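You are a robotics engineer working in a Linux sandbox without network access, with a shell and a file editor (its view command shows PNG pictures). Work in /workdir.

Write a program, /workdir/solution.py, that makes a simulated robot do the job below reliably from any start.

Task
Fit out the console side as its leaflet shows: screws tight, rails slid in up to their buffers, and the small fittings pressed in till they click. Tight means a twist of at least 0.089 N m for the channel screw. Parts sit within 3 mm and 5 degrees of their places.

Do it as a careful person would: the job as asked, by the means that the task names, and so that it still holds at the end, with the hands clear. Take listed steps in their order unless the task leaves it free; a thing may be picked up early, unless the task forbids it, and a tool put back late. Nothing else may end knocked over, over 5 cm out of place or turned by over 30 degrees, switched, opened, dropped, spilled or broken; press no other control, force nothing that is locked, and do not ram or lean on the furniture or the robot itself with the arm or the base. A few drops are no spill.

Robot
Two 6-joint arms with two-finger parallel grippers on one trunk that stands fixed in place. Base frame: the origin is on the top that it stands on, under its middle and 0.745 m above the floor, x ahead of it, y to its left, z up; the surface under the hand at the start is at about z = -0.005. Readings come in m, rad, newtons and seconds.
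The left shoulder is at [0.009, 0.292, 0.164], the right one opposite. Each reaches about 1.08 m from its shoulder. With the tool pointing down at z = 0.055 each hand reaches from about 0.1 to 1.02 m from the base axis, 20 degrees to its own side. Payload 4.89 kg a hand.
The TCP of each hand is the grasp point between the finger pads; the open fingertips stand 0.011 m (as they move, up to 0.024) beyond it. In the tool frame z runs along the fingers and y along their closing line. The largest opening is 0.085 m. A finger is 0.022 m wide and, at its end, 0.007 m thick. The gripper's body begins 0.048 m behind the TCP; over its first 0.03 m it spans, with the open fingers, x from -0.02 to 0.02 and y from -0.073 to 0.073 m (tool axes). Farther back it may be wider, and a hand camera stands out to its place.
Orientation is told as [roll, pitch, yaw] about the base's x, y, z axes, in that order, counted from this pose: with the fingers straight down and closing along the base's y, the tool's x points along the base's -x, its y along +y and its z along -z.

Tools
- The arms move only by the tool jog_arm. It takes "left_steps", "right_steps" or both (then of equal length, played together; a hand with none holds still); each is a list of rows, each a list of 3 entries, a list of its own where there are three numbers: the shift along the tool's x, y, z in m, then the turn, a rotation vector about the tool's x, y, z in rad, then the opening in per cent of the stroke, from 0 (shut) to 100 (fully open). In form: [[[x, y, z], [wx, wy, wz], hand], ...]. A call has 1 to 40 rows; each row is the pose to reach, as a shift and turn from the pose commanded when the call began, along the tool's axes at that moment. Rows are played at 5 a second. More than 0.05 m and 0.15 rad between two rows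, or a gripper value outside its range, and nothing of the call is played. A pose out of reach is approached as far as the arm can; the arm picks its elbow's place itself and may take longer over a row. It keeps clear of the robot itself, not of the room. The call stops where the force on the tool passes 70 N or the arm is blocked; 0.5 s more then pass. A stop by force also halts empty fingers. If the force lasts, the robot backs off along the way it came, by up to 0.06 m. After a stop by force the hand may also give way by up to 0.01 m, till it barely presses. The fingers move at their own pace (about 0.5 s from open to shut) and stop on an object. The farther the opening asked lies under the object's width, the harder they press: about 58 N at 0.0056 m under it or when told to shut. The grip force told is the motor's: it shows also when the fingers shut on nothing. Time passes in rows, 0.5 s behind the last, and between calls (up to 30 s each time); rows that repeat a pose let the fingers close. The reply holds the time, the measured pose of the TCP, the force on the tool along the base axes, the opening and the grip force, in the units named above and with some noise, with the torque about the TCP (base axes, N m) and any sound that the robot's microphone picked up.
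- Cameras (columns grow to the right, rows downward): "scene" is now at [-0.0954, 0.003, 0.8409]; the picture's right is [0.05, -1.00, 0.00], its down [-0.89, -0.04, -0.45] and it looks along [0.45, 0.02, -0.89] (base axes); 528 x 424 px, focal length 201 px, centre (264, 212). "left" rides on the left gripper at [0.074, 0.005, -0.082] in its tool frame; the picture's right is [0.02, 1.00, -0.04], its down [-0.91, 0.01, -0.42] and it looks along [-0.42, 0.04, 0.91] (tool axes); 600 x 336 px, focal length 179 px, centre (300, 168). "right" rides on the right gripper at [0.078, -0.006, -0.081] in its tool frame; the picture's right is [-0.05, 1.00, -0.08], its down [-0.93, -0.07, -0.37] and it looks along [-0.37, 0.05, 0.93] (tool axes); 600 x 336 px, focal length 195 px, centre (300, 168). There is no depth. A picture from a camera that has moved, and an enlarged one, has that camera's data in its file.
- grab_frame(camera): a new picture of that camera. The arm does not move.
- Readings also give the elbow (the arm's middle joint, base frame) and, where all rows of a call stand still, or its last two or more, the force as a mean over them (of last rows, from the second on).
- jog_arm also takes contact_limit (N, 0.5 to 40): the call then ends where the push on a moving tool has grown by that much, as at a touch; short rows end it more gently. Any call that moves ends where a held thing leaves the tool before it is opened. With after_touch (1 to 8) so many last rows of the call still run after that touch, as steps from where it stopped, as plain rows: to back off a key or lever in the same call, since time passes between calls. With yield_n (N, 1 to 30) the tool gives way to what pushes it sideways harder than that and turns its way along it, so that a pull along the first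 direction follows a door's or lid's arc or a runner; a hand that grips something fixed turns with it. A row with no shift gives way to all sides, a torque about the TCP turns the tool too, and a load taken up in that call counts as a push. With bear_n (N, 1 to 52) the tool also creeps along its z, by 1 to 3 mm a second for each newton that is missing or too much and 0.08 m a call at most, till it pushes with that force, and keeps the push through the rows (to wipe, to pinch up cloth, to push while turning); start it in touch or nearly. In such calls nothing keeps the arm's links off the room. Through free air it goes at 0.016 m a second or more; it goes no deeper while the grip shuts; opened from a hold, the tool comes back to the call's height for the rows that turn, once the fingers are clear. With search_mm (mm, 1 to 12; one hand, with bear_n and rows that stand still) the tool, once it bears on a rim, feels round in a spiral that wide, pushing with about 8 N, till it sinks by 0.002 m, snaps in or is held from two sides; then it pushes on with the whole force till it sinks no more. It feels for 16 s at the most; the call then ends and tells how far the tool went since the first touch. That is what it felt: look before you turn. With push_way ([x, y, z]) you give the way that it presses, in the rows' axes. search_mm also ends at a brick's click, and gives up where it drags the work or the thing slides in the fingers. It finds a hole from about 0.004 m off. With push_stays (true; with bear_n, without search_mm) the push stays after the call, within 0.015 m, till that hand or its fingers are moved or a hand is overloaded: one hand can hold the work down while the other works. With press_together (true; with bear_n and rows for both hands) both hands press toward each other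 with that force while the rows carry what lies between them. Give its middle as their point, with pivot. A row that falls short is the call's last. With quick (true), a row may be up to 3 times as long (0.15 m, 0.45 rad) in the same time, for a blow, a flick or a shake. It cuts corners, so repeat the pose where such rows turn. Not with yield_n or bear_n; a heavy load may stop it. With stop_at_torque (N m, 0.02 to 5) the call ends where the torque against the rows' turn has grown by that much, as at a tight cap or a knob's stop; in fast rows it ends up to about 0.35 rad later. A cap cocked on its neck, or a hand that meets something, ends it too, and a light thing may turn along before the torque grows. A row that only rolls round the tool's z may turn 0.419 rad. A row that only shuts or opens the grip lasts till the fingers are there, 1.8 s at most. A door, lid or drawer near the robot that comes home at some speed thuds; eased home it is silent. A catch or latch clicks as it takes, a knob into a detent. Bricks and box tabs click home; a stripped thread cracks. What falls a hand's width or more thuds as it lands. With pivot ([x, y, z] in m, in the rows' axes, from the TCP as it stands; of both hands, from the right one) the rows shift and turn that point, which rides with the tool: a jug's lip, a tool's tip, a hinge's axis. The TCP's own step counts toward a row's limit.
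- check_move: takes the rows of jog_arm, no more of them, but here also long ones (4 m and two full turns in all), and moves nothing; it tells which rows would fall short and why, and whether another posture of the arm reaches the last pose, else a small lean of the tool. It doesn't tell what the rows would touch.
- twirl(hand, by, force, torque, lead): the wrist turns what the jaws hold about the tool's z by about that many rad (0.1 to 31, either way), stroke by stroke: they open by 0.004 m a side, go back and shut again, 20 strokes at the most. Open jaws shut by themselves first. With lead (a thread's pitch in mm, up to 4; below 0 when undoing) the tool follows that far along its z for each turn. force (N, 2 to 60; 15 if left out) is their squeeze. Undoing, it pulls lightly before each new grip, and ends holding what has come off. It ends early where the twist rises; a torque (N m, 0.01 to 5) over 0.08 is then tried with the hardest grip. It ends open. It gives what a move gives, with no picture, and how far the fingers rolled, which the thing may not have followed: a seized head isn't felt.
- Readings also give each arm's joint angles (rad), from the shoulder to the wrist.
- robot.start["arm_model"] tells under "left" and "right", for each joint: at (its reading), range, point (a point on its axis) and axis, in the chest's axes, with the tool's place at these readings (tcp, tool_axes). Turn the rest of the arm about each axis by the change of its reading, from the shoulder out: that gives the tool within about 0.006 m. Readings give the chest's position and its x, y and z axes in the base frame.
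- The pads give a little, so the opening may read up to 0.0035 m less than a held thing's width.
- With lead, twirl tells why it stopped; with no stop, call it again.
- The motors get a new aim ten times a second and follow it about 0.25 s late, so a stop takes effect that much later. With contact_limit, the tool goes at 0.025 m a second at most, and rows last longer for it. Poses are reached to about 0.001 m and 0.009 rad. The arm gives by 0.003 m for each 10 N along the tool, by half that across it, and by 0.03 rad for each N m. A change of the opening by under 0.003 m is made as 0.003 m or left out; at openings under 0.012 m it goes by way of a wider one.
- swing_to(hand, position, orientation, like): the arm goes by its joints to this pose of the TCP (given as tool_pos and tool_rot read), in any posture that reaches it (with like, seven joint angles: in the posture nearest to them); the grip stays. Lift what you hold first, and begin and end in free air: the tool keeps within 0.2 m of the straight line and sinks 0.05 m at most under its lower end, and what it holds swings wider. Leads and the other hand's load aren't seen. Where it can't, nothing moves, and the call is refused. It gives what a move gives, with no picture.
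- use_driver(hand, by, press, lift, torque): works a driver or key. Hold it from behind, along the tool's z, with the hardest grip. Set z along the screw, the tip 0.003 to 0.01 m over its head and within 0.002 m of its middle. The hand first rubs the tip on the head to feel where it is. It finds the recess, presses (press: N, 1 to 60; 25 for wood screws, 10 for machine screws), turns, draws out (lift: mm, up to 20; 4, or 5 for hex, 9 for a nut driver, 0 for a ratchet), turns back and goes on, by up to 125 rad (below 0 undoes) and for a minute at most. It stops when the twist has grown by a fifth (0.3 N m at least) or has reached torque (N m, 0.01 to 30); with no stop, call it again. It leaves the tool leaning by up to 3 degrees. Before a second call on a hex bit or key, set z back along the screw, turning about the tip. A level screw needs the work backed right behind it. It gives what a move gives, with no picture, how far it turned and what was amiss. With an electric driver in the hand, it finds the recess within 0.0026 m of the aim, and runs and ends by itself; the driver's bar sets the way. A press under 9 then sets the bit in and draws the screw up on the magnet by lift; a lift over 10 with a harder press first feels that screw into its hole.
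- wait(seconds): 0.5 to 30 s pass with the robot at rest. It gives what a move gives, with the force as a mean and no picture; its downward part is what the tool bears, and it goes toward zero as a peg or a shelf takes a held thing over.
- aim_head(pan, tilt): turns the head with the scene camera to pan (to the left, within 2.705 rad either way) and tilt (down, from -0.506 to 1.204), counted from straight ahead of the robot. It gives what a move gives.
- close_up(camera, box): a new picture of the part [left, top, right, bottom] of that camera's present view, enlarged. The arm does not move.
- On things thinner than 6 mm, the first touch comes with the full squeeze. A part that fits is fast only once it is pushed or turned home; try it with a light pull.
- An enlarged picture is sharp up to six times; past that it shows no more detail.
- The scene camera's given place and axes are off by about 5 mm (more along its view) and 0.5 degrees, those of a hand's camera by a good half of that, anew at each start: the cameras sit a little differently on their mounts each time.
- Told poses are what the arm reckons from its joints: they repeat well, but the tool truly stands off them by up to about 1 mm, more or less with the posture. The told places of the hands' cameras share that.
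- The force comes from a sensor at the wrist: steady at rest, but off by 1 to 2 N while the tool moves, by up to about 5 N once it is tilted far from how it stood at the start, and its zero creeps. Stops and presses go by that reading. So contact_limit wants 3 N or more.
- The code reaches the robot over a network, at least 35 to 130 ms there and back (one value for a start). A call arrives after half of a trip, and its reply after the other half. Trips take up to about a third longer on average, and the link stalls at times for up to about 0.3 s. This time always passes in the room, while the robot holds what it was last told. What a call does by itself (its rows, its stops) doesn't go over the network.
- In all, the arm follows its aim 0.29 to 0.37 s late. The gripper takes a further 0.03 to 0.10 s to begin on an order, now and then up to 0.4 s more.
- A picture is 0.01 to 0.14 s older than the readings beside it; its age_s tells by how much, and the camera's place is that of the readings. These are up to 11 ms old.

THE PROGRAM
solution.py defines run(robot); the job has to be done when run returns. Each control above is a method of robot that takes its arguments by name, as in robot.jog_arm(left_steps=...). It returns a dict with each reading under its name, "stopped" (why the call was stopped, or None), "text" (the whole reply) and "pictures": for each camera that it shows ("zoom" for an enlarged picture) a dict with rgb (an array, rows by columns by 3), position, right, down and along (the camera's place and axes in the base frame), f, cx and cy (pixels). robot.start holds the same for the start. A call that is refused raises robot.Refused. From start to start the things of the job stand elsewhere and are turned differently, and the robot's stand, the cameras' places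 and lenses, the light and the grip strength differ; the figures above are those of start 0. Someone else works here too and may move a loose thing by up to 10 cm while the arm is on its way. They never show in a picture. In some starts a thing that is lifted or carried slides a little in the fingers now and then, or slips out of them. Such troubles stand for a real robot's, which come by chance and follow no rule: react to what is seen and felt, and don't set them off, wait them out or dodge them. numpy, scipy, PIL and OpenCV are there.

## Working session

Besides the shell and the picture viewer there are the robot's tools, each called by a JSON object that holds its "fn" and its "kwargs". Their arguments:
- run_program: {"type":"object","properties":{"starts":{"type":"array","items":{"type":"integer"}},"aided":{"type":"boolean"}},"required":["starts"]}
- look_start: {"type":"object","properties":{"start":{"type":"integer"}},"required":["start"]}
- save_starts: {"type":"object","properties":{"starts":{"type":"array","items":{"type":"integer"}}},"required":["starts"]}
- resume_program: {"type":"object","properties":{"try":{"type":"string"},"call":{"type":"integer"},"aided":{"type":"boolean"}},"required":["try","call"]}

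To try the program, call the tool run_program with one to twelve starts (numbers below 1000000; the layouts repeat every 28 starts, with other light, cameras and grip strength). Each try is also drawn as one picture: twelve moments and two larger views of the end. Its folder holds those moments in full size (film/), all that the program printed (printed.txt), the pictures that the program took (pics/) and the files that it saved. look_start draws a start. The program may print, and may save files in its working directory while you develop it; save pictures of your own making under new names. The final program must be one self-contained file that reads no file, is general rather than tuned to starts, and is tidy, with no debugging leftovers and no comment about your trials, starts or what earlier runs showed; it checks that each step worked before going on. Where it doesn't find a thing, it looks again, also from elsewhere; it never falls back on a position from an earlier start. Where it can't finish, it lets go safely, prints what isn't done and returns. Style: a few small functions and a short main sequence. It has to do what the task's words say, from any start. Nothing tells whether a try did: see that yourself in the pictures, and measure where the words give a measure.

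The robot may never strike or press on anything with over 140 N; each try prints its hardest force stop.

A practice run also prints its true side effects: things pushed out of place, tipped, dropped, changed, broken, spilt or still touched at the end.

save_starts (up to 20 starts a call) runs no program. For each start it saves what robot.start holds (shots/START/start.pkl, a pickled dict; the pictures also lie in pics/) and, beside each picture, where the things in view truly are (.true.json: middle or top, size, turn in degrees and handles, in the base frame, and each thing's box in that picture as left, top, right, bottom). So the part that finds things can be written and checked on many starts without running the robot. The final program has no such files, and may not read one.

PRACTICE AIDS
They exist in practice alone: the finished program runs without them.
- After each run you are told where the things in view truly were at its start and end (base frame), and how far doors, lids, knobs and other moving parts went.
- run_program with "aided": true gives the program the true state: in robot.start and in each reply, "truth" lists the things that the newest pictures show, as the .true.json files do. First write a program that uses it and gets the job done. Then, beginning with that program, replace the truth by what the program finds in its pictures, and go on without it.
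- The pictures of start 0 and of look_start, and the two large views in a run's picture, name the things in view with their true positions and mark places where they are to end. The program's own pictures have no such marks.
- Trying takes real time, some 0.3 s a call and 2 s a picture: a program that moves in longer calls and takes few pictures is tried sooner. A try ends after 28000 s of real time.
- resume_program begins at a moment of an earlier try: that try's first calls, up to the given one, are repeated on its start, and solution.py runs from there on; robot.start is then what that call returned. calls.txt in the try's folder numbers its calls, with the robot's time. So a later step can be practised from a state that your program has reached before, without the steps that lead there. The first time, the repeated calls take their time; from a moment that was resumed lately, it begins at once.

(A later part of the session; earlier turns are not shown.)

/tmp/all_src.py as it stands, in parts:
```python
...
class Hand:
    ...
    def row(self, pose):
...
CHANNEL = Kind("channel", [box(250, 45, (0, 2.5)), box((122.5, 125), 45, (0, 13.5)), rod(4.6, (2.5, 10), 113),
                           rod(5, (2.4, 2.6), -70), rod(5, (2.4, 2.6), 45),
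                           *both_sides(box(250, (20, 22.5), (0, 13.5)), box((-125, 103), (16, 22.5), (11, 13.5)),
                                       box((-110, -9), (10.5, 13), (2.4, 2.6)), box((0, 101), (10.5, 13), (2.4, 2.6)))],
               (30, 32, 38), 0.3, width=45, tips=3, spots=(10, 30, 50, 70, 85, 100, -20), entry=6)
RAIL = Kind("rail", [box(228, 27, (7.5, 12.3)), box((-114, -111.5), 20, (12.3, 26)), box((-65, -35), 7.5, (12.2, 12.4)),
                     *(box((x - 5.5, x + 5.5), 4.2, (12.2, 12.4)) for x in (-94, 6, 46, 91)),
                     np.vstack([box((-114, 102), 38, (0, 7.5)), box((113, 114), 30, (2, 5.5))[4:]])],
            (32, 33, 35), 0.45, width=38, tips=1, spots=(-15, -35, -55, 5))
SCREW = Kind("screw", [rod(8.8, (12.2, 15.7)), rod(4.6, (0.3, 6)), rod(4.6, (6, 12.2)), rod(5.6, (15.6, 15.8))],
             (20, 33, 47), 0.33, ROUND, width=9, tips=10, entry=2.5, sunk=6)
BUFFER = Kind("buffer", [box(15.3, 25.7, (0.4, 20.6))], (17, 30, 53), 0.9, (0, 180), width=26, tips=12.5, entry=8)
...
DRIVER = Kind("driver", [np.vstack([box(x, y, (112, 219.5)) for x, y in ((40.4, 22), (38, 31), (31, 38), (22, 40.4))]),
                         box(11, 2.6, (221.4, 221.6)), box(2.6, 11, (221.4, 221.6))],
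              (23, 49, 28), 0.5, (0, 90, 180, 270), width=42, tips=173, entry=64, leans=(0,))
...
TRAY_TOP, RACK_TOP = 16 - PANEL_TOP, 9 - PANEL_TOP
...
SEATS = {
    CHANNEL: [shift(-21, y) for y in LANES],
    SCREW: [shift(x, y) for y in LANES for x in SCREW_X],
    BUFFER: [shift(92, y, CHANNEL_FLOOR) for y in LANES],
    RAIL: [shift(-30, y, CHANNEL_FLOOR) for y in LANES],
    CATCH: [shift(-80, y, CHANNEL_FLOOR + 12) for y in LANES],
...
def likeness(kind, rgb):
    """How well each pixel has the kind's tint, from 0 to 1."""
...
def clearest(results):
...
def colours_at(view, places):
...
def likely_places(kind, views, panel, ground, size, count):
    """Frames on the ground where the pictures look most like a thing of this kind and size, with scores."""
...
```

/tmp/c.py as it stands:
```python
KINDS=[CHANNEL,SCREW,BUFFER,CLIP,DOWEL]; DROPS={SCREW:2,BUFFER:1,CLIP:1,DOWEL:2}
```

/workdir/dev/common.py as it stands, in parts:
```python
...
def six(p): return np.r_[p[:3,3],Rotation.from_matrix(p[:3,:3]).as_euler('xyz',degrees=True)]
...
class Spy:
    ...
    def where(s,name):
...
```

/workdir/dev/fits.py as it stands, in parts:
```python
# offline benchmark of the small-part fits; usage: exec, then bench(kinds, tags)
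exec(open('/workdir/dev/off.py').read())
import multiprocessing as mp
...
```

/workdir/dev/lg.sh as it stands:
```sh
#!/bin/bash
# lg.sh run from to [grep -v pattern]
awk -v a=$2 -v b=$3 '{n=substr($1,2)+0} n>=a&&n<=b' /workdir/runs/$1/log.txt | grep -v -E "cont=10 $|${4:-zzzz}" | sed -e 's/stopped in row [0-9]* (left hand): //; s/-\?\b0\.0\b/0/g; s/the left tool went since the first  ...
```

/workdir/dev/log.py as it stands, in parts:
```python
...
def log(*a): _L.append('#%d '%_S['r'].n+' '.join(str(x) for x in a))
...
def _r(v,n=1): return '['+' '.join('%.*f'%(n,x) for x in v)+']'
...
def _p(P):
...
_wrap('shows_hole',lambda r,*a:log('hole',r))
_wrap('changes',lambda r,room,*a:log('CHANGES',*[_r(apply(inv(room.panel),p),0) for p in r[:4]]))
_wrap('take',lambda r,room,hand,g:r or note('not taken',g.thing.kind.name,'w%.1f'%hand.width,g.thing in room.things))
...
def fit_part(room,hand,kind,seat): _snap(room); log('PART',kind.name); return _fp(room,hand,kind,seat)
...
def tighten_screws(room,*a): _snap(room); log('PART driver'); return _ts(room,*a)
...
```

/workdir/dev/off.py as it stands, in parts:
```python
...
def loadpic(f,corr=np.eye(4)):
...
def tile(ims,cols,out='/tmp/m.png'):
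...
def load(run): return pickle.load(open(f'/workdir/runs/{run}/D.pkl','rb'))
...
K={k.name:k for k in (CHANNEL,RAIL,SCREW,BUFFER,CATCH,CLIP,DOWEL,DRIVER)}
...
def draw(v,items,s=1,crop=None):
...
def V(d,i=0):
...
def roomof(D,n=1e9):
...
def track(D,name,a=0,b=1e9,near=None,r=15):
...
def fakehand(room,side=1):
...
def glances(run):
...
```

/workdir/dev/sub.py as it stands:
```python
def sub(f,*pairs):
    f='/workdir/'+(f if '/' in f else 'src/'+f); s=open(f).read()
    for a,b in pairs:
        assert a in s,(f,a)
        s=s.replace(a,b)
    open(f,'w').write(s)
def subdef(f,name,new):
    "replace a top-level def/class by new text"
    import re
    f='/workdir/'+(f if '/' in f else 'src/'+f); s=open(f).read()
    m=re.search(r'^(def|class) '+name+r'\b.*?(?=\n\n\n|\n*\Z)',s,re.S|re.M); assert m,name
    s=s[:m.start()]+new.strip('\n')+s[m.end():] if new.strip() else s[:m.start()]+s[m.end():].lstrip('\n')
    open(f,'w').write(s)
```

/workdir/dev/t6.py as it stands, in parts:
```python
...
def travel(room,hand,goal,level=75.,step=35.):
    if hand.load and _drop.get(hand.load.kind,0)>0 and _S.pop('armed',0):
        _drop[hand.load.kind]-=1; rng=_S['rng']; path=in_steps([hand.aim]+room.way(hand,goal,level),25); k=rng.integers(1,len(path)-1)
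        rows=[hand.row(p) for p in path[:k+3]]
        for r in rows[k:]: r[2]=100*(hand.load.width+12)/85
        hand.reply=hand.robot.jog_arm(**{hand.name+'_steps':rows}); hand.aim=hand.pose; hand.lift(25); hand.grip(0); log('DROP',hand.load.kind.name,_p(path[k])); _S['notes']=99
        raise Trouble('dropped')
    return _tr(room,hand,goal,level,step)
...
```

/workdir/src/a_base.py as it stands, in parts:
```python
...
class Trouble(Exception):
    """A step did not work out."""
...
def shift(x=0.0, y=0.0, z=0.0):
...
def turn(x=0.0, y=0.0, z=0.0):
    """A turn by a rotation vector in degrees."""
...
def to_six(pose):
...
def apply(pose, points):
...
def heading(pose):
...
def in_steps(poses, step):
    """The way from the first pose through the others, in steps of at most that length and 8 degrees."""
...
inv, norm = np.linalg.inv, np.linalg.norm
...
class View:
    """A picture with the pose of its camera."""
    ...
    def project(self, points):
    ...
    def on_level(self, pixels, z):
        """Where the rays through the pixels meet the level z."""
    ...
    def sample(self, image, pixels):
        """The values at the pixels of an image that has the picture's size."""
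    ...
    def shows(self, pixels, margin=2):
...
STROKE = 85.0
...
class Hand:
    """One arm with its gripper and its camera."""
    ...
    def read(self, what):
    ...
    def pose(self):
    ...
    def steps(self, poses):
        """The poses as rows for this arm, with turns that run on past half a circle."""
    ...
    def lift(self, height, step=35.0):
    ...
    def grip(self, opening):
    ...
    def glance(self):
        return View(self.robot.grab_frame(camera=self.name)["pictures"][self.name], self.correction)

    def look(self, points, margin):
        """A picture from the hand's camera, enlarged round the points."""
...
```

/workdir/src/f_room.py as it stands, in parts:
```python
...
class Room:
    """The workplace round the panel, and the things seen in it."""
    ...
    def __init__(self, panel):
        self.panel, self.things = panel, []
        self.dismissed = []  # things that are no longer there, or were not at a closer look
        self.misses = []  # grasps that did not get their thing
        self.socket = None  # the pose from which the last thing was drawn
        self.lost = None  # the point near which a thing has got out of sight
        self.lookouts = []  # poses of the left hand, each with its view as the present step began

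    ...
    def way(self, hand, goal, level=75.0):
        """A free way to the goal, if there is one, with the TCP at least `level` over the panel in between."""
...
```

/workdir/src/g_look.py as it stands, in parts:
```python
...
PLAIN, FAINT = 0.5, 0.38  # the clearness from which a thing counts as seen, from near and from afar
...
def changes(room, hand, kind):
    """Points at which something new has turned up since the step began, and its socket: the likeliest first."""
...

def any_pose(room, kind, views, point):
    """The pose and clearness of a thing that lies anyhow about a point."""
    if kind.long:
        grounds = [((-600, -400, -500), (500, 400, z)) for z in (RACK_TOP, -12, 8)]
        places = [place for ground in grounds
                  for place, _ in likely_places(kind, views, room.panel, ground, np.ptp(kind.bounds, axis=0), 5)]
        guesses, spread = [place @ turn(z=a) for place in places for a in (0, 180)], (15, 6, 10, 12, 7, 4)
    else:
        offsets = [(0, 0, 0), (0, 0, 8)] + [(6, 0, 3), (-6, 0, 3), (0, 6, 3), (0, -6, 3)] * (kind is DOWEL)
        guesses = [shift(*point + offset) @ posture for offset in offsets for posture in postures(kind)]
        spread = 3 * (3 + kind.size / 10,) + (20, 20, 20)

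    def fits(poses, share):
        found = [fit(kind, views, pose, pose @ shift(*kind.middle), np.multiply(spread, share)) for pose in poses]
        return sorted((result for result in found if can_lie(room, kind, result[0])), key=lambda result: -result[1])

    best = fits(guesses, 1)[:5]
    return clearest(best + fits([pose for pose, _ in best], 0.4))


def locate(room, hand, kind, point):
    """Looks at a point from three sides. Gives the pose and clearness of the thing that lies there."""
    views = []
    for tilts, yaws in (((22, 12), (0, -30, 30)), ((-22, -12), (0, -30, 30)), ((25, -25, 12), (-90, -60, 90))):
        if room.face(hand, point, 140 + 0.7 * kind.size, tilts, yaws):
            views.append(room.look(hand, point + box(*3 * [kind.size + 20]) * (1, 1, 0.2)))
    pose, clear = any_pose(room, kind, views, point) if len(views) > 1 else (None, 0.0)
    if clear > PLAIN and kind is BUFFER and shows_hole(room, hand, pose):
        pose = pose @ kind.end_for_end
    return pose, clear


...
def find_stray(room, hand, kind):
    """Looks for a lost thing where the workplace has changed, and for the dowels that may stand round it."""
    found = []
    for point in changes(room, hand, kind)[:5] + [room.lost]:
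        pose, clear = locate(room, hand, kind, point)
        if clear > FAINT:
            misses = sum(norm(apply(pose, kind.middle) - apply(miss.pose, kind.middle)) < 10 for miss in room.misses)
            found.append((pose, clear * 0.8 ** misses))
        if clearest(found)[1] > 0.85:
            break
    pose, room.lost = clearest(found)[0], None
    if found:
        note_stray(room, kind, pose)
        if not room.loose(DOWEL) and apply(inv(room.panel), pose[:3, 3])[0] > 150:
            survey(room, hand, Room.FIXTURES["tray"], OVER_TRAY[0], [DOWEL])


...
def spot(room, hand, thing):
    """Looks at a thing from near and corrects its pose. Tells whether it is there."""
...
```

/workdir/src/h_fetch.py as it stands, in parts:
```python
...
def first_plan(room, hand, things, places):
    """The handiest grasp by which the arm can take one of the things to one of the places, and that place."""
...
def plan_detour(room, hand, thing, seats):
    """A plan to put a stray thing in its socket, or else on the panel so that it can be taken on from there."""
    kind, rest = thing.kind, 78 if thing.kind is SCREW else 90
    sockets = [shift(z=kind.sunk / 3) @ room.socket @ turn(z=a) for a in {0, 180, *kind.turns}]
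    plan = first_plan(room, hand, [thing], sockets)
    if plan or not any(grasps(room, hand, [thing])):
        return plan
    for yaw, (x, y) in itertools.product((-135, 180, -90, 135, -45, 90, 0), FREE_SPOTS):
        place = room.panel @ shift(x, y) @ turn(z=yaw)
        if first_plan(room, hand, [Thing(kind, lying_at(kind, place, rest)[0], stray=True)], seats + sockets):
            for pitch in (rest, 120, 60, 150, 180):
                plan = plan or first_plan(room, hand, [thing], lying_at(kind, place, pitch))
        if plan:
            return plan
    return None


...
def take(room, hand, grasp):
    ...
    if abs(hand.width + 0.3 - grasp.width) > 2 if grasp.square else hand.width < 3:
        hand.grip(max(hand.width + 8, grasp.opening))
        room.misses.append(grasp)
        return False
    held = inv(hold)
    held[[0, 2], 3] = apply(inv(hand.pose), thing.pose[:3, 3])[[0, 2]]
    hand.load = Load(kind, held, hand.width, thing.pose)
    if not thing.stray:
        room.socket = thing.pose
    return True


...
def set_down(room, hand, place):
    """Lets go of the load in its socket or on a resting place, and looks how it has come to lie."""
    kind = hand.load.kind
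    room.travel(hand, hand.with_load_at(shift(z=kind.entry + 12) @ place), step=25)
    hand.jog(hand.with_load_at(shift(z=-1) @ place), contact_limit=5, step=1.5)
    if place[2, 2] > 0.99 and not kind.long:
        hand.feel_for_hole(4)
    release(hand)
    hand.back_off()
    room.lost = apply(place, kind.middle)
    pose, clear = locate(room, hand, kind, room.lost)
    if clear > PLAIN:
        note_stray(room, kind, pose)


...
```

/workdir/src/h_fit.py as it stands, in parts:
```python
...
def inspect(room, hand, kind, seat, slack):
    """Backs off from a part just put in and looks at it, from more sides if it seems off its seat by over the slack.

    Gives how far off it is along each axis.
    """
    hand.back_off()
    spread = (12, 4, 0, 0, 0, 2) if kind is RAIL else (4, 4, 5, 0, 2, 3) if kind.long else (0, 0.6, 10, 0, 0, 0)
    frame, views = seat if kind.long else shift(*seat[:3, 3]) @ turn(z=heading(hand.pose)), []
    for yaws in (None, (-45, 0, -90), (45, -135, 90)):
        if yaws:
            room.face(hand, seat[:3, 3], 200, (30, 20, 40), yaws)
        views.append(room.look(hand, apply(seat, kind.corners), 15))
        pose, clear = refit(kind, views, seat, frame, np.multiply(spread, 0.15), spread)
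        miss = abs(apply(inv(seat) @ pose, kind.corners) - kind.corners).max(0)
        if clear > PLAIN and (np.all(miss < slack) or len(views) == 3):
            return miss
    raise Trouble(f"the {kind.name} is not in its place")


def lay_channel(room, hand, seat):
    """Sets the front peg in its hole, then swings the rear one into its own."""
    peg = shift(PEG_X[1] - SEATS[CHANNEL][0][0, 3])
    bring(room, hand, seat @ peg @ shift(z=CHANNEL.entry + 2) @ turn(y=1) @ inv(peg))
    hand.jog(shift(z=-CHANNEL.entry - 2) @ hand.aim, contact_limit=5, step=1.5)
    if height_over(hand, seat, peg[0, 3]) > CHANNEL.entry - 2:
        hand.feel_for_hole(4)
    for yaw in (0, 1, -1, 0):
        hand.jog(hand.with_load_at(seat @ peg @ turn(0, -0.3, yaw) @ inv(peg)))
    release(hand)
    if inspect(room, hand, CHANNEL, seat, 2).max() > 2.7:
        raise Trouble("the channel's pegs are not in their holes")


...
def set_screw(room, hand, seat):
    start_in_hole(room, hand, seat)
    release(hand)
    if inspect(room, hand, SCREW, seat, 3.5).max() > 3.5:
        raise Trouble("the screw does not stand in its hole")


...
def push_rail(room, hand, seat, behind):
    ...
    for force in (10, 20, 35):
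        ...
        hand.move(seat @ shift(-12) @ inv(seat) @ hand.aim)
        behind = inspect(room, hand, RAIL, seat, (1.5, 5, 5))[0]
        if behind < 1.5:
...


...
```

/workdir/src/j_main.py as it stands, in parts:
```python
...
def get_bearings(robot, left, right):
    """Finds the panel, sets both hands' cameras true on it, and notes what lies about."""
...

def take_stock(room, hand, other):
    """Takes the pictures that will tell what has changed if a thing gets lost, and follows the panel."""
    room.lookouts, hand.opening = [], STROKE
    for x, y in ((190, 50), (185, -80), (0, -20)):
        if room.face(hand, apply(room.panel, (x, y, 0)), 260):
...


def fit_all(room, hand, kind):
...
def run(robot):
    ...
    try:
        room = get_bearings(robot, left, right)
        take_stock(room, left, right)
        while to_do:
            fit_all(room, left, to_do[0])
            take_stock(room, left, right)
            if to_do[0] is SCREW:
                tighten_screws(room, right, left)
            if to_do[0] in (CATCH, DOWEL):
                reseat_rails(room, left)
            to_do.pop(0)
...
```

```bash
cd /workdir && grep "inspect channel" runs/04[269]_*/log.txt | tr -d '[]' | awk '$5>1.5||$5<-1.5||$6>1.2||$6<-1.2||$7>1.5||$7<-1.5' | cut -c1-130; cat > /tmp/e.py <<'E'
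exec(open('dev/sub.py').read())
sub('h_fit.py',
('Gives how far off it is along each axis.','Gives how far off its corners are.'),
('''        miss = abs(apply(inv(seat) @ pose, kind.corners) - kind.corners).max(0)
        if clear > PLAIN and (np.all(miss < slack) or''','''        miss = apply(inv(seat) @ pose, kind.corners) - kind.corners
        if clear > PLAIN and (np.all(abs(miss) < slack) or'''),
('if inspect(room, hand, CHANNEL, seat, 2).max()','if abs(inspect(room, hand, CHANNEL, seat, 2)).max()'),
('if inspect(room, hand, SCREW, seat, 3.5).max()','if abs(inspect(room, hand, SCREW, seat, 3.5)).max()'),
('behind = inspect(room, hand, RAIL, seat, (1.5, 5, 5))[0]','behind = -inspect(room, hand, RAIL, seat, (1.5, 5, 5))[:, 0].mean()'))
sub('/workdir/dev/t6.py',("[hand.row(p) for p in path[:k+3]]","hand.steps(path[:k+3])[hand.name+'_steps']"))
E
python3 /tmp/e.py; cat > /tmp/a.py <<'E'
exec(open('dev/off.py').read())
DEBUG=1
for run,ns in (('049_start6',(185,267,404,665,751,975)),('049_start11',(202,269,868,1003,1167)),('049_start3',(107,250,381,586,655))):
    D=load(run); G=glances(run); cal=[d for d in D if d['tag']=='cal'][1]; F=[int(l.split()[0][1:]) for l in open(f'runs/{run}/log.txt') if 'FOLLOW' in l]; C=[int(l.split()[0][1:]) for l in open(f'runs/{run}/log.txt') if 'CHANGES' in l]
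    for n in ns:
        n=min(C,key=lambda c:abs(c-n)); room=roomof(D,n); f=max(x for x in F if x<n); last3=lambda m:[loadpic(G[c],cal['c']) for c in sorted(G) if c<=m][-3:]
        kind=K[[d for d in D if d['tag']=='any' and d['n']>n][0]['what']]
        room.lookouts=[(None,v) for v in last3(f)]; now=iter(last3(n)); h=fakehand(room); h.glance=lambda:next(now); room.travel=lambda*a:0
        room.lost=room.panel[:3,3]+(1e5,0,0); room.socket=room.panel@shift(999,0,0); room.things=[]
        print(run[-2:],n,kind.name,*['%.2f'%s+str(apply(inv(room.panel),p).round().astype(int).tolist()).replace(', ',' ') for p,s in changes(room,h,kind)[:5]])
E
python3 /tmp/a.py
```

```text
runs/046_start18/log.txt:#113   inspect channel 1.53 2.5 1.8 5.2 -0.0 -0.2 -0.3 true0.7 -0.6 1.3 0.1t0
runs/049_start3/log.txt:#239   inspect channel 1.33 -0.9 -0.5 -4.3 0.0 0.4 -0.1 true2.0 0.1 4.5 -0.1t0
t6 185 screw 2.46[-55 -36 5] 1.67[241 -72 -21] 1.55[-217 240 -37] 1.55[-145 201 -30] 1.49[-210 299 -37]
t6 267 screw 2.70[227 -38 -21] 2.41[-55 -36 5] 1.73[356 281 -16] 1.70[340 253 -16] 1.71[290 -72 -21]
t6 404 buffer 2.87[220 6 -21] 2.73[179 -16 -23] 1.75[-28 299 -37] 1.57[-202 240 -37] 1.55[-198 278 -37]
t6 665 clip 2.84[326 -54 -21] 1.60[-198 299 -37] 1.52[143 298 -16] 1.49[-36 276 -37] 1.45[-206 235 -37]
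t6 751 dowel 1.40[296 298 -37] 1.38[-191 271 -16] 1.24[144 298 -16] 1.23[-31 299 -37] 1.22[-223 252 -37]
t6 975 dowel 2.17[174 -16 -23] 1.66[262 -105 -21] 1.48[-190 271 -16] 1.32[-211 206 -16] 1.28[-202 243 -37]
11 202 screw 2.09[242 -72 -21] 1.68[359 244 -37] 1.61[-107 60 19] 1.53[2 286 -30] 1.48[-214 66 -16]
11 268 screw 2.36[242 -72 -21] 2.20[-172 254 -37] 2.19[354 298 -23] 2.06[-119 216 -37] 1.88[35 60 12]
11 884 screw 2.51[292 -72 -21] 2.16[242 -72 -21] 2.15[182 -82 -37] 1.83[-170 252 -37] 1.78[174 297 -16]
11 1003 buffer 2.84[212 -2 -21] 2.82[207 -40 -21] 1.52[176 298 -16] 1.21[-10 30 5] 1.19[254 298 -23]
11 1167 clip 2.89[279 -28 -21] 2.76[327 -22 -21] 1.30[-240 80 -37] 1.23[96 30 5] 1.19[19 24 12]
t3 107 channel 1.45[404 168 -37] 1.35[12 174 -37] 0.45[999 0 7]
t3 250 channel 2.48[-8 33 5] 1.23[434 299 -37] 0.45[999 0 7]
t3 381 screw 2.50[240 -72 -21] 2.39[432 259 -23] 2.38[8 -52 19] 2.32[485 298 -37] 1.89[365 225 -16]
t3 586 screw 2.53[292 -72 -21] 2.51[240 -72 -21] 2.50[120 -54 5] 2.35[-92 -46 12] 1.95[102 60 12]
t3 655 buffer 2.89[119 -50 5] 2.86[219 -39 -21] 1.74[487 298 -30] 1.62[410 244 -16] 1.56[-31 62 12]Traceback (most recent call last):
  File "/tmp/e.py", line 10, in <module>
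    sub('/workdir/dev/t6.py',("[hand.row(p) for p in path[:k+3]]","hand.steps(path[:k+3])[hand.name+'_steps']"))
    ~~~^^^^^^^^^^^^^^^^^^^^^^^^^^^^^^^^^^^^^^^^^^^^^^^^^^^^^^^^^^^^^^^^^^^^^^^^^^^^^^^^^^^^^^^^^^^^^^^^^^^^^^^^^
  File "<string>", line 2, in sub
FileNotFoundError: [Errno 2] No such file or directory: '/workdir//workdir/dev/t6.py'
```

```bash
cd /workdir && cat > /tmp/e.py <<'E'
exec(open('dev/sub.py').read())
sub('dev/t6.py',("[hand.row(p) for p in path[:k+3]]","hand.steps(path[:k+3])[hand.name+'_steps']"))
subdef('g_look.py','changes','''def novelty(before, now, level):
    """How far each pixel lies outside the colours that an earlier view from the same place has round it, from 0 to 1."""
    pixels = np.dstack(np.meshgrid(*map(np.arange, now.size)))
    old, new = colours_at(before, now.on_level(pixels, level)), cv2.GaussianBlur(now.rgb, (0, 0), 0.9)
    old *= np.median((new + 1) / (old + 1), axis=(0, 1))
    beyond = np.maximum(0, np.maximum(new - cv2.dilate(old, None), cv2.erode(old, None) - new))
    contrast = (beyond.sum(2) / ((old + new).sum(2) + 60)) ** 2
    return contrast / (contrast + 0.025 ** 2) * now.shows(pixels, 4)


def changes(room, hand, kind):
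    """Points at which something new has turned up since the step began, and the last socket: the likeliest first."""
    x, y = np.meshgrid(np.arange(-520, 560, 1.5), np.arange(-300, 300, 1.5))
    ground = np.max([np.where((x > low[0]) & (x < high[0]) & (y > low[1]) & (y < high[1]), high[2], -500)
                     for low, high in Room.FIXTURES.values()], axis=0)
    places = np.array([apply(room.panel, np.dstack([x, y, ground + z])) for z in (5, 12, 19, 26)])
    signs, hand.opening = 0, STROKE
    for tool, before in room.lookouts:
        room.travel(hand, tool)
        now = hand.glance()
        new = novelty(before, now, room.panel[2, 3]) * (0.4 + 0.6 * likeness(kind, cv2.GaussianBlur(now.rgb, (0, 0), 0.8)))
        signs += now.sample(np.float32(new), now.project(places))
    scores = np.array([cv2.GaussianBlur(level, (0, 0), kind.width / 4) for level in signs])
    best, level = scores.max(0), scores.argmax(0)
    peaks = map(tuple, np.argwhere((best > 0.1) & (best == cv2.dilate(best, np.ones((int(kind.size),) * 2)))))
    known = [apply(thing.pose, kind.middle) for thing in room.things + room.dismissed if thing.kind is kind]
    points = [(places[level[peak]][peak], best[peak]) for peak in peaks]
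    points = [(point, score * (0.3 if any(norm(point - middle) < kind.size / 3 + 5 for middle in known) else 1))
              for point, score in points] + [(apply(room.socket, kind.middle), 0.45)]
    points.sort(key=lambda spot: -spot[1] / (1 + norm((spot[0] - room.lost)[:2]) / 200))
    if DEBUG: return points
    return [point for point, _ in points]
''')
E
python3 /tmp/e.py; sed -i 's/last3=lambda m:\[loadpic(G\[c\],cal\[.c.\]) /last3=lambda m:[wb(loadpic(G[c],cal["c"]),room) /; 2a def wb(v,room):\n    w=np.median(colours_at(v,apply(room.panel,[(x,0,0) for x in range(-30,120,10)])),0); v.rgb/=w/w.mean(); return v' /tmp/a.py; cp /tmp/a.py dev/chg.py; python3 /tmp/a.py
```

```text
t6 185 screw 2.42[-55 -39 5] 0.85[239 -64 -21] 0.62[-210 299 -37] 0.55[-193 278 -16] 0.51[-219 239 -37]
t6 267 screw 2.40[-55 -39 5] 2.16[226 -40 -21] 0.85[-282 62 -37] 0.82[239 -66 -21] 0.80[288 -66 -21]
t6 404 buffer 2.01[179 -15 -23] 0.45[999 0 10] 0.36[-206 245 -37] 0.31[-277 66 -37] 0.29[491 292 -37]
t6 665 clip 2.41[324 -56 -21] 0.51[-194 299 -37] 0.45[999 0 5] 0.44[-34 278 -37] 0.44[270 299 -37]
t6 751 dowel 0.86[269 299 -37] 0.65[35 120 18] 0.62[-217 243 -30] 0.60[-202 295 -37] 0.58[354 275 -16]
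t6 975 dowel 1.86[263 -103 -21] 1.34[173 2 -23] 0.71[334 287 -37] 0.70[-176 245 -37] 0.69[-190 273 -16]
11 202 screw 1.58[233 -69 -21] 0.77[-68 62 5] 0.73[17 26 12] 0.72[51 -27 5] 0.65[-24 28 5]
11 268 screw 1.86[232 -75 -21] 0.76[-55 63 5] 0.72[17 26 12] 0.71[-37 28 5] 0.63[-38 -26 12]
11 884 screw 2.01[184 -82 -37] 1.68[234 -76 -21] 1.00[290 -72 -21] 0.76[-20 63 5] 0.70[77 -57 26]
11 1003 buffer 1.97[210 -42 -21] 0.45[999 0 10] 0.21[-46 30 5] 0.19[-18 -26 5] 0.17[348 298 -30]
11 1167 clip 2.34[279 -30 -21] 0.45[999 0 5] 0.39[12 27 5] 0.22[-418 160 -37] 0.21[-290 69 -37]
t3 107 channel 0.80[-94 -81 5] 0.45[999 0 7] 0.41[-401 162 -37] 0.31[419 299 -37]
t3 250 channel 2.89[-34 -44 5] 0.45[999 0 7] 0.43[428 298 -37]
t3 381 screw 2.12[8 -52 19] 1.01[239 -71 -21] 0.78[448 274 -16] 0.77[480 299 -37] 0.72[-52 30 5]
t3 586 screw 2.49[-92 -45 12] 2.21[120 -54 12] 1.02[240 -70 -21] 1.01[290 -70 -21] 0.54[-8 -60 19]
t3 655 buffer 2.21[118 -50 5] 1.14[221 -38 -21] 0.45[999 0 10] 0.20[58 32 5] 0.19[558 292 -30]
```

```bash
cd /workdir && cat > /tmp/e.py <<'E'
exec(open('dev/sub.py').read())
sub('g_look.py',("[(apply(room.socket, kind.middle), 0.45)]","[(apply(socket, kind.middle), 1.0) for socket in room.sockets[-1:]]"),("    if DEBUG: return points\n",""),("(best > 0.1) &","(best > 0.3) &"))
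sub('f_room.py',("self.socket = None  # the pose from which the last thing was drawn","self.sockets = []  # the poses from which things were drawn in the present step"))
sub('h_fetch.py',("room.socket = thing.pose","room.sockets.append(thing.pose)"),
("[shift(z=kind.sunk / 3) @ room.socket @ turn(z=a) for a in {0, 180, *kind.turns}]\n    plan = first_plan(","[shift(z=kind.sunk / 3) @ pose @ turn(z=a) for pose in room.sockets[:2] for a in {0, 180, *kind.turns}]\n    plan = sockets and first_plan("))
sub('a_base.py',('''return View(self.robot.grab_frame(camera=self.name)["pictures"][self.name], self.correction)''','''return self.look(self.pose[:3, 3], self.wide.size[0])'''))
sub('j_main.py',("room.lookouts, hand.opening = [], STROKE","room.lookouts, room.sockets, room.misses, hand.opening = [], [], [], STROKE"))
E
python3 /tmp/e.py; cat > dev/t6.py <<'E'
# parts are dropped on their way
_tr=Room.travel; _drop={}
def travel(room,hand,goal,level=75.,step=35.):
    if hand.load and _drop.get(hand.load.kind,0)>0 and _S.pop('armed',0):
        _drop[hand.load.kind]-=1; rng=_S['rng']; path=in_steps([hand.aim]+room.way(hand,goal,level),25); k=rng.integers(1,len(path)-1)
        rows=hand.steps(path[:k+3])[hand.name+'_steps']
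        for r in rows[k:]: r[2]=100*(hand.load.width+12)/85
        hand.reply=hand.robot.jog_arm(**{hand.name+'_steps':rows}); hand.aim=hand.pose; hand.lift(25); hand.grip(0); log('DROP',hand.load.kind.name,_p(path[k])); _S['notes']=99
        raise Trouble('dropped')
    return _tr(room,hand,goal,level,step)
Room.travel=travel
def trial(robot):
    L,R=Hand(robot,'left'),Hand(robot,'right'); room=get_bearings(robot,L,R); take_stock(room,L,R)
    _S['rng']=np.random.default_rng(int(room.panel[0,3]*100)); _drop.update(DROPS)
    for kind in KINDS:
        for seat in (L.panel@SEATS[kind])[:DROPS.get(kind,9) if kind not in (CHANNEL,RAIL,BUFFER) else 9]:
            n=robot.n; _S['armed']=1; was=_drop.get(kind,0)
            try: fit_part(room,L,kind,seat); r='ok'
            except Trouble as t: r='FAIL '+str(t)[:30]; room.lost=None; L.load=None; room.things=[t for t in room.things if not t.stray]
            if was or r!='ok': print(kind.name,n,robot.n-n,r,end='; ')
            if robot.n>1200: return
            if r!='ok': break
        take_stock(room,L,R)
E
echo 'KINDS=[CHANNEL,BUFFER,RAIL,CATCH,CLIP,DOWEL]; DROPS={CHANNEL:1,RAIL:1,CATCH:2,CLIP:1,DOWEL:3}' > /tmp/c.py; ./build.sh dev/log.py /tmp/c.py dev/t6.py
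```

```text
(no output)
```

{"fn": "run_program", "kwargs": {"starts": [0], "aided": true}}

```text
start 0: the program ran to its end; ended at 2455 s after 1212 calls; force stops 0; side effects: none; picture: runs/050_start0/film.png
truly, at the start (base frame, m): runner channel middle [0.22, 0.39, 0.007], turned -83.0 degrees; runner rail middle [0.395, 0.377, 0.017], turned -75.0 degrees; runner channel middle [0.287, 0.389, 0.007], turned -85.0 degrees; runner rail middle [0.462, 0.373, 0.017], turned -77.0 degrees; runner buffer middle [0.293, -0.17, 0.021], turned -91.0 degrees; release catch middle [0.336, -0.221, 0.016], turned -91.0 degrees; panel clip middle [0.291, -0.28, 0.016], turned -1.0 degrees; runner buffer middle [0.292, -0.21, 0.021], turned -90.0 degrees; release catch middle [0.334, -0.311, 0.016], turned -91.0 degrees; panel clip middle [0.289, -0.345, 0.016], turned -1.0 degrees; channel screw middle [0.245, -0.189, 0.013], turned -91.0 degrees; channel screw middle [0.244, -0.239, 0.013], turned -91.0 degrees; channel screw middle [0.242, -0.289, 0.013], turned -91.0 degrees; channel screw middle [0.241, -0.339, 0.013], turned -91.0 degrees; fluted dowel middle [0.202, -0.163, 0.014], turned -91.0 degrees; fluted dowel middle [0.201, -0.203, 0.014], turned -91.0 degrees
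truly, at the end (base frame, m): runner channel middle [0.216, 0.39, 0.007], turned -84.0 degrees; runner rail middle [0.392, 0.37, 0.017], turned -61.0 degrees; runner channel middle [0.279, 0.092, 0.044], turned -91.0 degrees; runner rail middle [0.463, 0.373, 0.017], turned -78.0 degrees; runner buffer middle [0.274, -0.041, 0.047], turned -92.0 degrees; release catch middle [0.336, -0.221, 0.016], turned -91.0 degrees; panel clip middle [0.291, -0.28, 0.016], turned -1.0 degrees; runner buffer middle [0.292, -0.21, 0.021], turned -90.0 degrees; release catch middle [0.334, -0.311, 0.016], turned -91.0 degrees; panel clip middle [0.289, -0.345, 0.016], turned -1.0 degrees; cross screwdriver middle [0.317, 0.758, 0.096], turned -91.0 degrees; console side leaflet middle [0.601, 0.111, 0.127], turned -99.0 degrees; console side middle [0.322, 0.049, 0.028], turned -91.0 degrees; electric cross screwdriver middle [0.318, 0.841, 0.154], turned -91.0 degrees; tool block middle [0.318, 0.799, 0.03], turned -91.0 degrees
truly, parts that move: electric cross screwdriver shaft turns from 0 (shut) to 360 (open) degrees: 0.1 at the start, 0.1 to 0.1 on the way, 0.1 at the end; way bar (green end pushed in: it drives in; red: o slides from -5 (shut) to 5 (open) mm: 5 at the start, 5 to 5 on the way, 5 at the end
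channel 79 396 FAIL the channel meets something on; buffer 486 381 FAIL the buffer does not click in; rail 877 335 FAIL the rail meets something on it; calls 1212 cpu 1014 real 2518
```

```bash
cd /workdir && W=150 dev/lg.sh 050_start0 79 330 'spot|find' | head -90
```

```text
#79 FOLLOW [321.2 49.5 -91.3] true [0.5 0.9]
#79 PART channel
#87 PLAN channel at [-339 -42 -33 0 7] tool [-305 -38 -8 10 7] c16 w45 goal [-21 -45 0 0 -0] tool [13 -45 25 10 -0]
#101 DROP channel [-35 -44 75 169 -179]
#101 !! TROUBLE dropped
#114 CHANGES [-25 -40 5] [-339 -42 -26] [386 299 -16]
#123 LOCATE channel 0.66 [-324 32 3 30 98] true[66.7 85.9 -99.9 155.5]t0
#132 LOCATE channel 0.45 [-323 67 -22 17 -47] true[-75.2 -157.4 23.0 -11.5]t0
#144 LOCATE channel 0.76 [-326 107 -14 25 92] true[75.8 173.2 -109.6 164.7]t0
#146 PLAN channel at [-326 107 -16 25 92] tool [-374 102 12 25 92] c13 w45 goal [-21 -45 0 0 -0] tool [29 -45 24 0 180]
#155 !! not taken channel w55.4 False
#165 CHANGES [-24 -40 5] [-339 -42 -26]
#174 LOCATE channel 0.65 [-341 53 -25 20 99] true[49.0 143.4 -61.1 166.6]t0
#183 LOCATE channel 0.45 [-315 62 -24 22 117] true[57.0 152.1 -60.5 174.8]t0
#192 LOCATE channel 0.61 [-576 129 9 26 178] true[241.7 189.2 -146.8 94.8]t0
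#194 PLAN channel at [-341 53 -27 20 99] tool [-444 28 6 25 152] c75 w45 goal [-21 -45 0 0 -0] tool [86 -45 28 20 0]
#203 !! not taken channel w55.4 False
#213 CHANGES [-25 -40 5] [-339 -42 -26] [558 298 -16]
#222 LOCATE channel 0.95 [-338 65 -31 25 112] true[79.6 138.7 -71.3 157.0]t0
#224 PLAN channel at [-338 65 -31 25 112] tool [-350 70 -8 25 112] c1 w45 goal [-21 -45 0 0 -0] tool [-11 -45 24 0 180]
#233 jog l [-352.8 73.3 7.6] F [0 -1 1] w54.7 left hand out of reach, approached as far as the arm can: row 1 (row 1: the arm can't take that pose fro
#233 !! not taken channel w54.7 False
#244 CHANGES [-24 -40 5] [-339 -42 -26] [406 298 -37]
#253 LOCATE channel 0.82 [-333 57 -33 24 116] true[-88.1 -128.6 -60.3 -22.0]t0
#263 LOCATE channel 0.44 [-313 66 -17 4 -160] true[108.3 139.7 -9.8 158.9]t0
#276 LOCATE channel 0.48 [-315 136 -20 4 157] true[74.9 234.1 -17.8 175.9]t0
#292 PLAN channel at [-338 -110 -33 0 8] tool [-298 -104 -8 30 8] c36 w45 goal [-21 -45 0 0 -0] tool [20 -45 25 30 -0]
#306 check_load channel 0.88 [0.1 0.3 -0.3 0 -0.5 -0.2] true[1.1 0.4 0.5 0.3]t1
#307 jog l [-20.1 -45.4 19.5] F [4 1 2] w44.6 cont=10 touch
#307 !! TROUBLE the channel meets something on its way
#311 jog l [-338.7 -109.7 -33.6] F [3 2 2] w44.6 cont=5 
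#322 LOCATE channel 1.35 [-338 -110 -33 0 8] true[1.2 0.6 0.5 0.2]t0
```

```bash
cd /workdir && cat > /tmp/e.py <<'E'
exec(open('dev/sub.py').read())
sub('g_look.py',
('''        grounds = [((-600, -400, -500), (500, 400, z)) for z in (RACK_TOP, -12, 8)]
        places = [place for ground in grounds
                  for place, _ in likely_places(kind, views, room.panel, ground, np.ptp(kind.bounds, axis=0), 5)]
        guesses, spread = [place @ turn(z=a) for place in places for a in (0, 180)], (15, 6, 10, 12, 7, 4)
''','''        guesses = [shift(*point + (0, 0, z)) @ turn(z=yaw) for yaw in range(0, 360, 10) for z in (-4, 8)]
        spread = (25, 6, 6, 12, 5, 6)
'''),
('''    peaks = map(tuple, np.argwhere((best > 0.3) & (best == cv2.dilate(best, np.ones((int(kind.size),) * 2)))))
    known = [apply(thing.pose, kind.middle) for thing in room.things + room.dismissed if thing.kind is kind]
    points = [(places[level[peak]][peak], best[peak]) for peak in peaks]
    points = [(point, score * (0.3 if any(norm(point - middle) < kind.size / 3 + 5 for middle in known) else 1))
              for point, score in points] + [(apply(socket, kind.middle), 1.0) for socket in room.sockets[-1:]]
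''','''    known = [apply(thing.pose, kind.middle) for thing in room.things + room.dismissed if thing.kind is kind]
    points = [(apply(socket, kind.middle), 1.0) for socket in room.sockets[-1:]]
    for peak in map(tuple, np.argwhere((best > 0.3) & (best == cv2.dilate(best, np.ones((int(1.5 * kind.width),) * 2))))):
        patches = cv2.connectedComponents(np.uint8(best > 0.6 * best[peak]))[1]
        point = places[level[peak]][patches == patches[peak]].mean(0)
        if best[patches == patches[peak]].max() == best[peak]:
            points.append((point, best[peak] * (0.3 if any(norm(point - middle) < 12 for middle in known) else 1)))
'''),
('''    best = fits(guesses, 1)[:5]
    return clearest(best + fits([pose for pose, _ in best], 0.4))''','''    best = fits(guesses, 1)[:5]
    return clearest(best + [result for share in (1, 0.4) for result in fits([pose for pose, _ in best], share)])'''))
E
python3 /tmp/e.py; cat > /tmp/a.py <<'E'
exec(open('dev/off.py').read())
D=load('050_start0'); ims=[]
for n in (123,174):
    d=[d for d in D if d['tag']=='any' and d['n']==n][0]; room=roomof(D,n); vs=[V(d,i) for i in range(len(d['v']))]; t=time.time()
    P,q=any_pose(room,CHANNEL,vs,d['point']); print(n,q,to_six(inv(room.panel)@P),time.time()-t)
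ims+=[draw(v,[(CHANNEL,P)],s=.7) for v in vs]
tile(ims,3); track(D,'runner channel',120,125)
E
python3 /tmp/a.py | head -24
```

```text
123 0.34158635390906283 [-40.59 -38.73   0.14 -13.24   4.65 158.9 ] 96.38698601722717
174 1.2089780512485444 [-99.93 -44.43   2.59   0.31  -2.44   1.24] 96.43926286697388
123 [(-338.2, -109.1, -29.1, -83.0, 0), (-99.7, -43.7, 6.9, -90.0, 3)]
```

View /tmp/m.png

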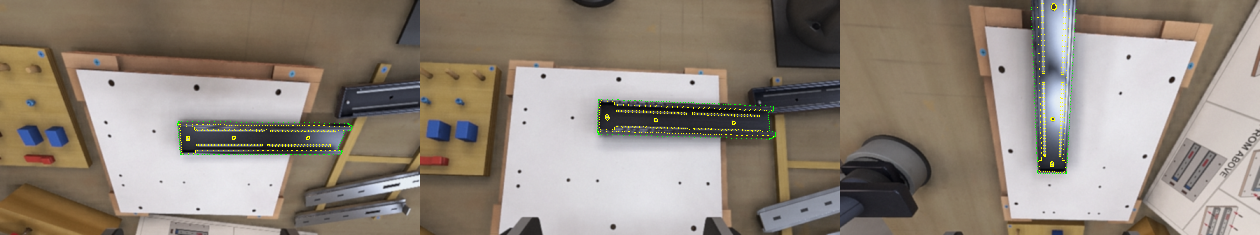

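```bash
cd /workdir && cat > /tmp/e.py <<'E'
exec(open('dev/sub.py').read())
sub('g_look.py',
('''        guesses = [shift(*point + (0, 0, z)) @ turn(z=yaw) for yaw in range(0, 360, 10) for z in (-4, 8)]
        spread = (25, 6, 6, 12, 5, 6)
''','''        guesses = [place @ turn(z=yaw) @ shift(x, 0, z) for yaw in (0, 180) for x in range(-60, 61, 30) for z in (-7, 6)]
        spread = (15, 6, 6, 12, 5, 5)
'''),
('[shift(*point + offset) @ posture for','[shift(*place[:3, 3] + offset) @ posture for'),
('def any_pose(room, kind, views, point):','def any_pose(room, kind, views, place):'),('anyhow about a point.','anyhow about a place.'),
('''def locate(room, hand, kind, point):
    """Looks at a point from three sides. Gives the pose and clearness of the thing that lies there."""
    views = []
''','''def locate(room, hand, kind, place):
    """Looks at a place from three sides. Gives the pose and clearness of the thing that lies there."""
    point, views = place[:3, 3], []
'''),('any_pose(room, kind, views, point) if','any_pose(room, kind, views, place) if'),
('''    points = [(apply(socket, kind.middle), 1.0) for socket in room.sockets[-1:]]
''','''    spots = [(socket @ shift(*kind.middle), 1.0) for socket in room.sockets[-1:]]
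'''),
('''        patches = cv2.connectedComponents(np.uint8(best > 0.6 * best[peak]))[1]
        point = places[level[peak]][patches == patches[peak]].mean(0)
        if best[patches == patches[peak]].max() == best[peak]:
            points.append((point, best[peak] * (0.3 if any(norm(point - middle) < 12 for middle in known) else 1)))
    points.sort(key=lambda spot: -spot[1] / (1 + norm((spot[0] - room.lost)[:2]) / 200))
    return [point for point, _ in points]
''','''        patches = cv2.connectedComponents(np.uint8(best > 0.5 * best[peak]))[1]
        patch = patches == patches[peak]
        if best[patch].max() == best[peak]:
            spot = frame_of(places[level[peak]][patch])
            spots.append((spot, best[peak] * (0.3 if any(norm(spot[:3, 3] - middle) < 12 for middle in known) else 1)))
    spots.sort(key=lambda spot: -spot[1] / (1 + norm(spot[0][:2, 3] - room.lost[:2]) / 200))
    return [spot for spot, _ in spots]
'''),
('''def changes(room, hand, kind):
    """Points at''','''def frame_of(points):
    """A level frame in the middle of the points, with x along them."""
    offsets = (points - points.mean(0))[:, :2] @ (1, 1j)
    return shift(*points.mean(0)) @ turn(z=np.angle((offsets ** 2).sum(), deg=True) / 2)


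def changes(room, hand, kind):
    """Places at'''),
('''    for point in changes(room, hand, kind)[:5] + [room.lost]:
        pose, clear = locate(room, hand, kind, point)''','''    for place in changes(room, hand, kind)[:5] + [shift(*room.lost) @ turn(z=heading(room.panel))]:
        pose, clear = locate(room, hand, kind, place)'''))
sub('h_fetch.py',('locate(room, hand, kind, room.lost)','locate(room, hand, kind, place @ shift(*kind.middle))'))
sub('j_main.py',('def take_stock(room, hand, other):','def take_stock(room, hand, other, kind):'),
('for x, y in ((190, 50), (185, -80), (0, -20)):','for x, y in ((-290, 30), (-150, 0), (0, -20)) if kind.long else ((190, 50), (185, -80), (0, -20)):'),
('''        take_stock(room, left, right)
        while to_do:
            fit_all(room, left, to_do[0])
            take_stock(room, left, right)
            if to_do[0] is SCREW:
                tighten_screws(room, right, left)
''','''        while to_do:
            take_stock(room, left, right, to_do[0])
            fit_all(room, left, to_do[0])
            if to_do[0] is SCREW:
                take_stock(room, left, right, DRIVER)
                tighten_screws(room, right, left)
'''))
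sub('dev/t6.py',("; take_stock(room,L,R)\n","\n"),("        take_stock(room,L,R)\n",""),("    for kind in KINDS:\n","    for kind in KINDS:\n        take_stock(room,L,R,kind)\n"),("if r!='ok': break","if r!='ok' and kind.long: return\n            if r!='ok': break"))
sub('dev/log.py',("_r(apply(inv(room.panel),p),0) for p in r[:4]","_r(six(inv(room.panel)@p)[[0,1,2,5]],0) for p in r[:4]"))
E
python3 /tmp/e.py; ./build.sh dev/log.py /tmp/c.py dev/t6.py;  W=150 dev/lg.sh 050_start0 877 1212 'spot|find|height|jog' | head -40
```

```text
#877 FOLLOW [321.3 49.4 -91.3] true [0.4 0.7]
#877 PART rail
#879 PLAN rail at [-329 66 -33 0 16] tool [-344 61 -10 0 16] c0 w38 goal [-30 -45 2 0 -0] tool [-45 -45 26 0 -0]
#882 !! not taken rail w47.9 True
#884 PLAN rail at [-323 62 -33 0 28] tool [-336 55 -10 0 28] c1 w38 goal [-30 -45 2 0 -0] tool [-45 -45 26 0 -0]
#898 DROP rail [-315 15 75 180 -163]
#898 !! TROUBLE dropped
#911 CHANGES [-323 63 -20] [-1 298 -37] [-376 33 -37] [404 299 -30]
#920 LOCATE rail 1.29 [-324 59 -33 0 30] true[0.6 0 0.7 -0.3]t0
#922 PLAN rail at [-324 59 -33 0 30] tool [-337 52 -9 0 30] c2 w38 goal [-30 -45 2 0 -0] tool [-45 -45 26 0 -0]
#935 check_load rail 1.06 [0 -0.1 -0.7 0 -0.2 0] true[0.1 0.4 1.2 0.1]t0
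#941 check_load rail 1.21 [0.3 0.1 6.5 0 -16.6 -0.1] true[-0.5 0.6 1.0 0.2]t17
#947 check_load rail 1.19 [0.2 -0.3 6.3 0 -13.8 0] true[0.5 0.3 0.6 0.4]t14
#954 check_load rail 1.22 [-0.2 0 2.8 0 -13.9 0] true[1.1 -0.1 3.4 0.3]t15
#961 check_load rail 1.17 [0.1 0 1.7 0 -7.5 -0.2] true[1.1 0.6 6.0 0.4]t10
#965 !! TROUBLE the rail jams in the channel
#980 LOCATE rail 1.28 [-322 60 -33 0 30] true[0.6 0.2 0.9 0.4]t0
#982 PLAN rail at [-322 60 -33 0 30] tool [-335 53 -10 0 30] c2 w38 goal [-30 -45 2 0 -0] tool [-45 -45 26 0 -0]
#995 check_load rail 1.08 [0 -0.1 -0.3 0 0 0.1] true[0.3 -0.3 0.8 0.1]t0
#1001 check_load rail 1.22 [0.4 0.1 4.5 0 -12.1 -0.3] true[0 -0.2 1.3 0.3]t12
#1007 check_load rail 1.25 [0.5 -0.3 4.3 0 -12.5 0] true[0.5 0.8 1.7 0.3]t13
#1013 check_load rail 1.21 [0.3 0.2 6.0 0 -13.2 0] true[0.4 0.4 0.7 0.2]t13
#1020 check_load rail 1.18 [-0.3 0.1 2.6 0 -15.9 -0.1] true[1.1 0.3 4.7 0.4]t18
#1023 !! TROUBLE the rail jams in the channel
#1038 LOCATE rail 1.30 [-323 61 -33 0 30] true[0.7 0.5 0.7 0.3]t0
#1040 PLAN rail at [-323 61 -33 0 30] tool [-336 53 -9 0 30] c2 w38 goal [-30 -45 2 0 -0] tool [-45 -45 26 0 -0]
#1053 check_load rail 1.05 [0 -0.1 -0.2 0 0.2 -0.1] true[0.2 0.5 0.5 0.2]t1
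#1059 check_load rail 1.20 [0.2 -0.1 5.3 0 -14.7 -0.1] true[0.3 0.4 1.1 0.3]t15
#1065 check_load rail 1.23 [0.4 -0.2 4.6 0 -12.6 0.1] true[-0.1 0.7 0.3 0.1]t13
#1071 check_load rail 1.22 [0.3 0.4 5.3 0 -14.2 -0.1] true[0.4 0.2 1.4 0.5]t15
#1077 check_load rail 1.20 [-0.1 -0.2 1.7 0 -11.4 -0.1] true[1.0 0.2 4.4 0.4]t14
#1080 !! TROUBLE the rail jams in the channel
#1095 LOCATE rail 1.28 [-324 62 -33 0 30] true[0.7 0.2 0.5 0.2]t0
#1097 PLAN rail at [-324 62 -33 0 30] tool [-337 54 -9 0 30] c2 w38 goal [-30 -45 2 0 -0] tool [-45 -45 26 0 -0]
#1110 check_load rail 1.02 [0.1 -0.2 -1.0 0 -0.9 -0.1] true[0.7 0 0.6 0.5]t0
#1116 check_load rail 1.20 [0.6 0.2 6.8 0 -16.2 -0.1] true[-0.5 -0.2 0.8 0.5]t17
#1122 check_load rail 1.16 [-0.1 0.4 5.4 0 -13.6 0.1] true[0.1 -0.3 0.7 0.2]t14
#1129 check_load rail 1.21 [0.2 -0.5 3.0 0 -13.5 -0.1] true[0.9 0.2 3.6 0.4]t15
#1136 check_load rail 1.16 [0.2 -0.2 1.8 0 -7.4 0] true[1.7 0.6 5.3 0.4]t9
#1140 !! TROUBLE the rail jams in the channel
```

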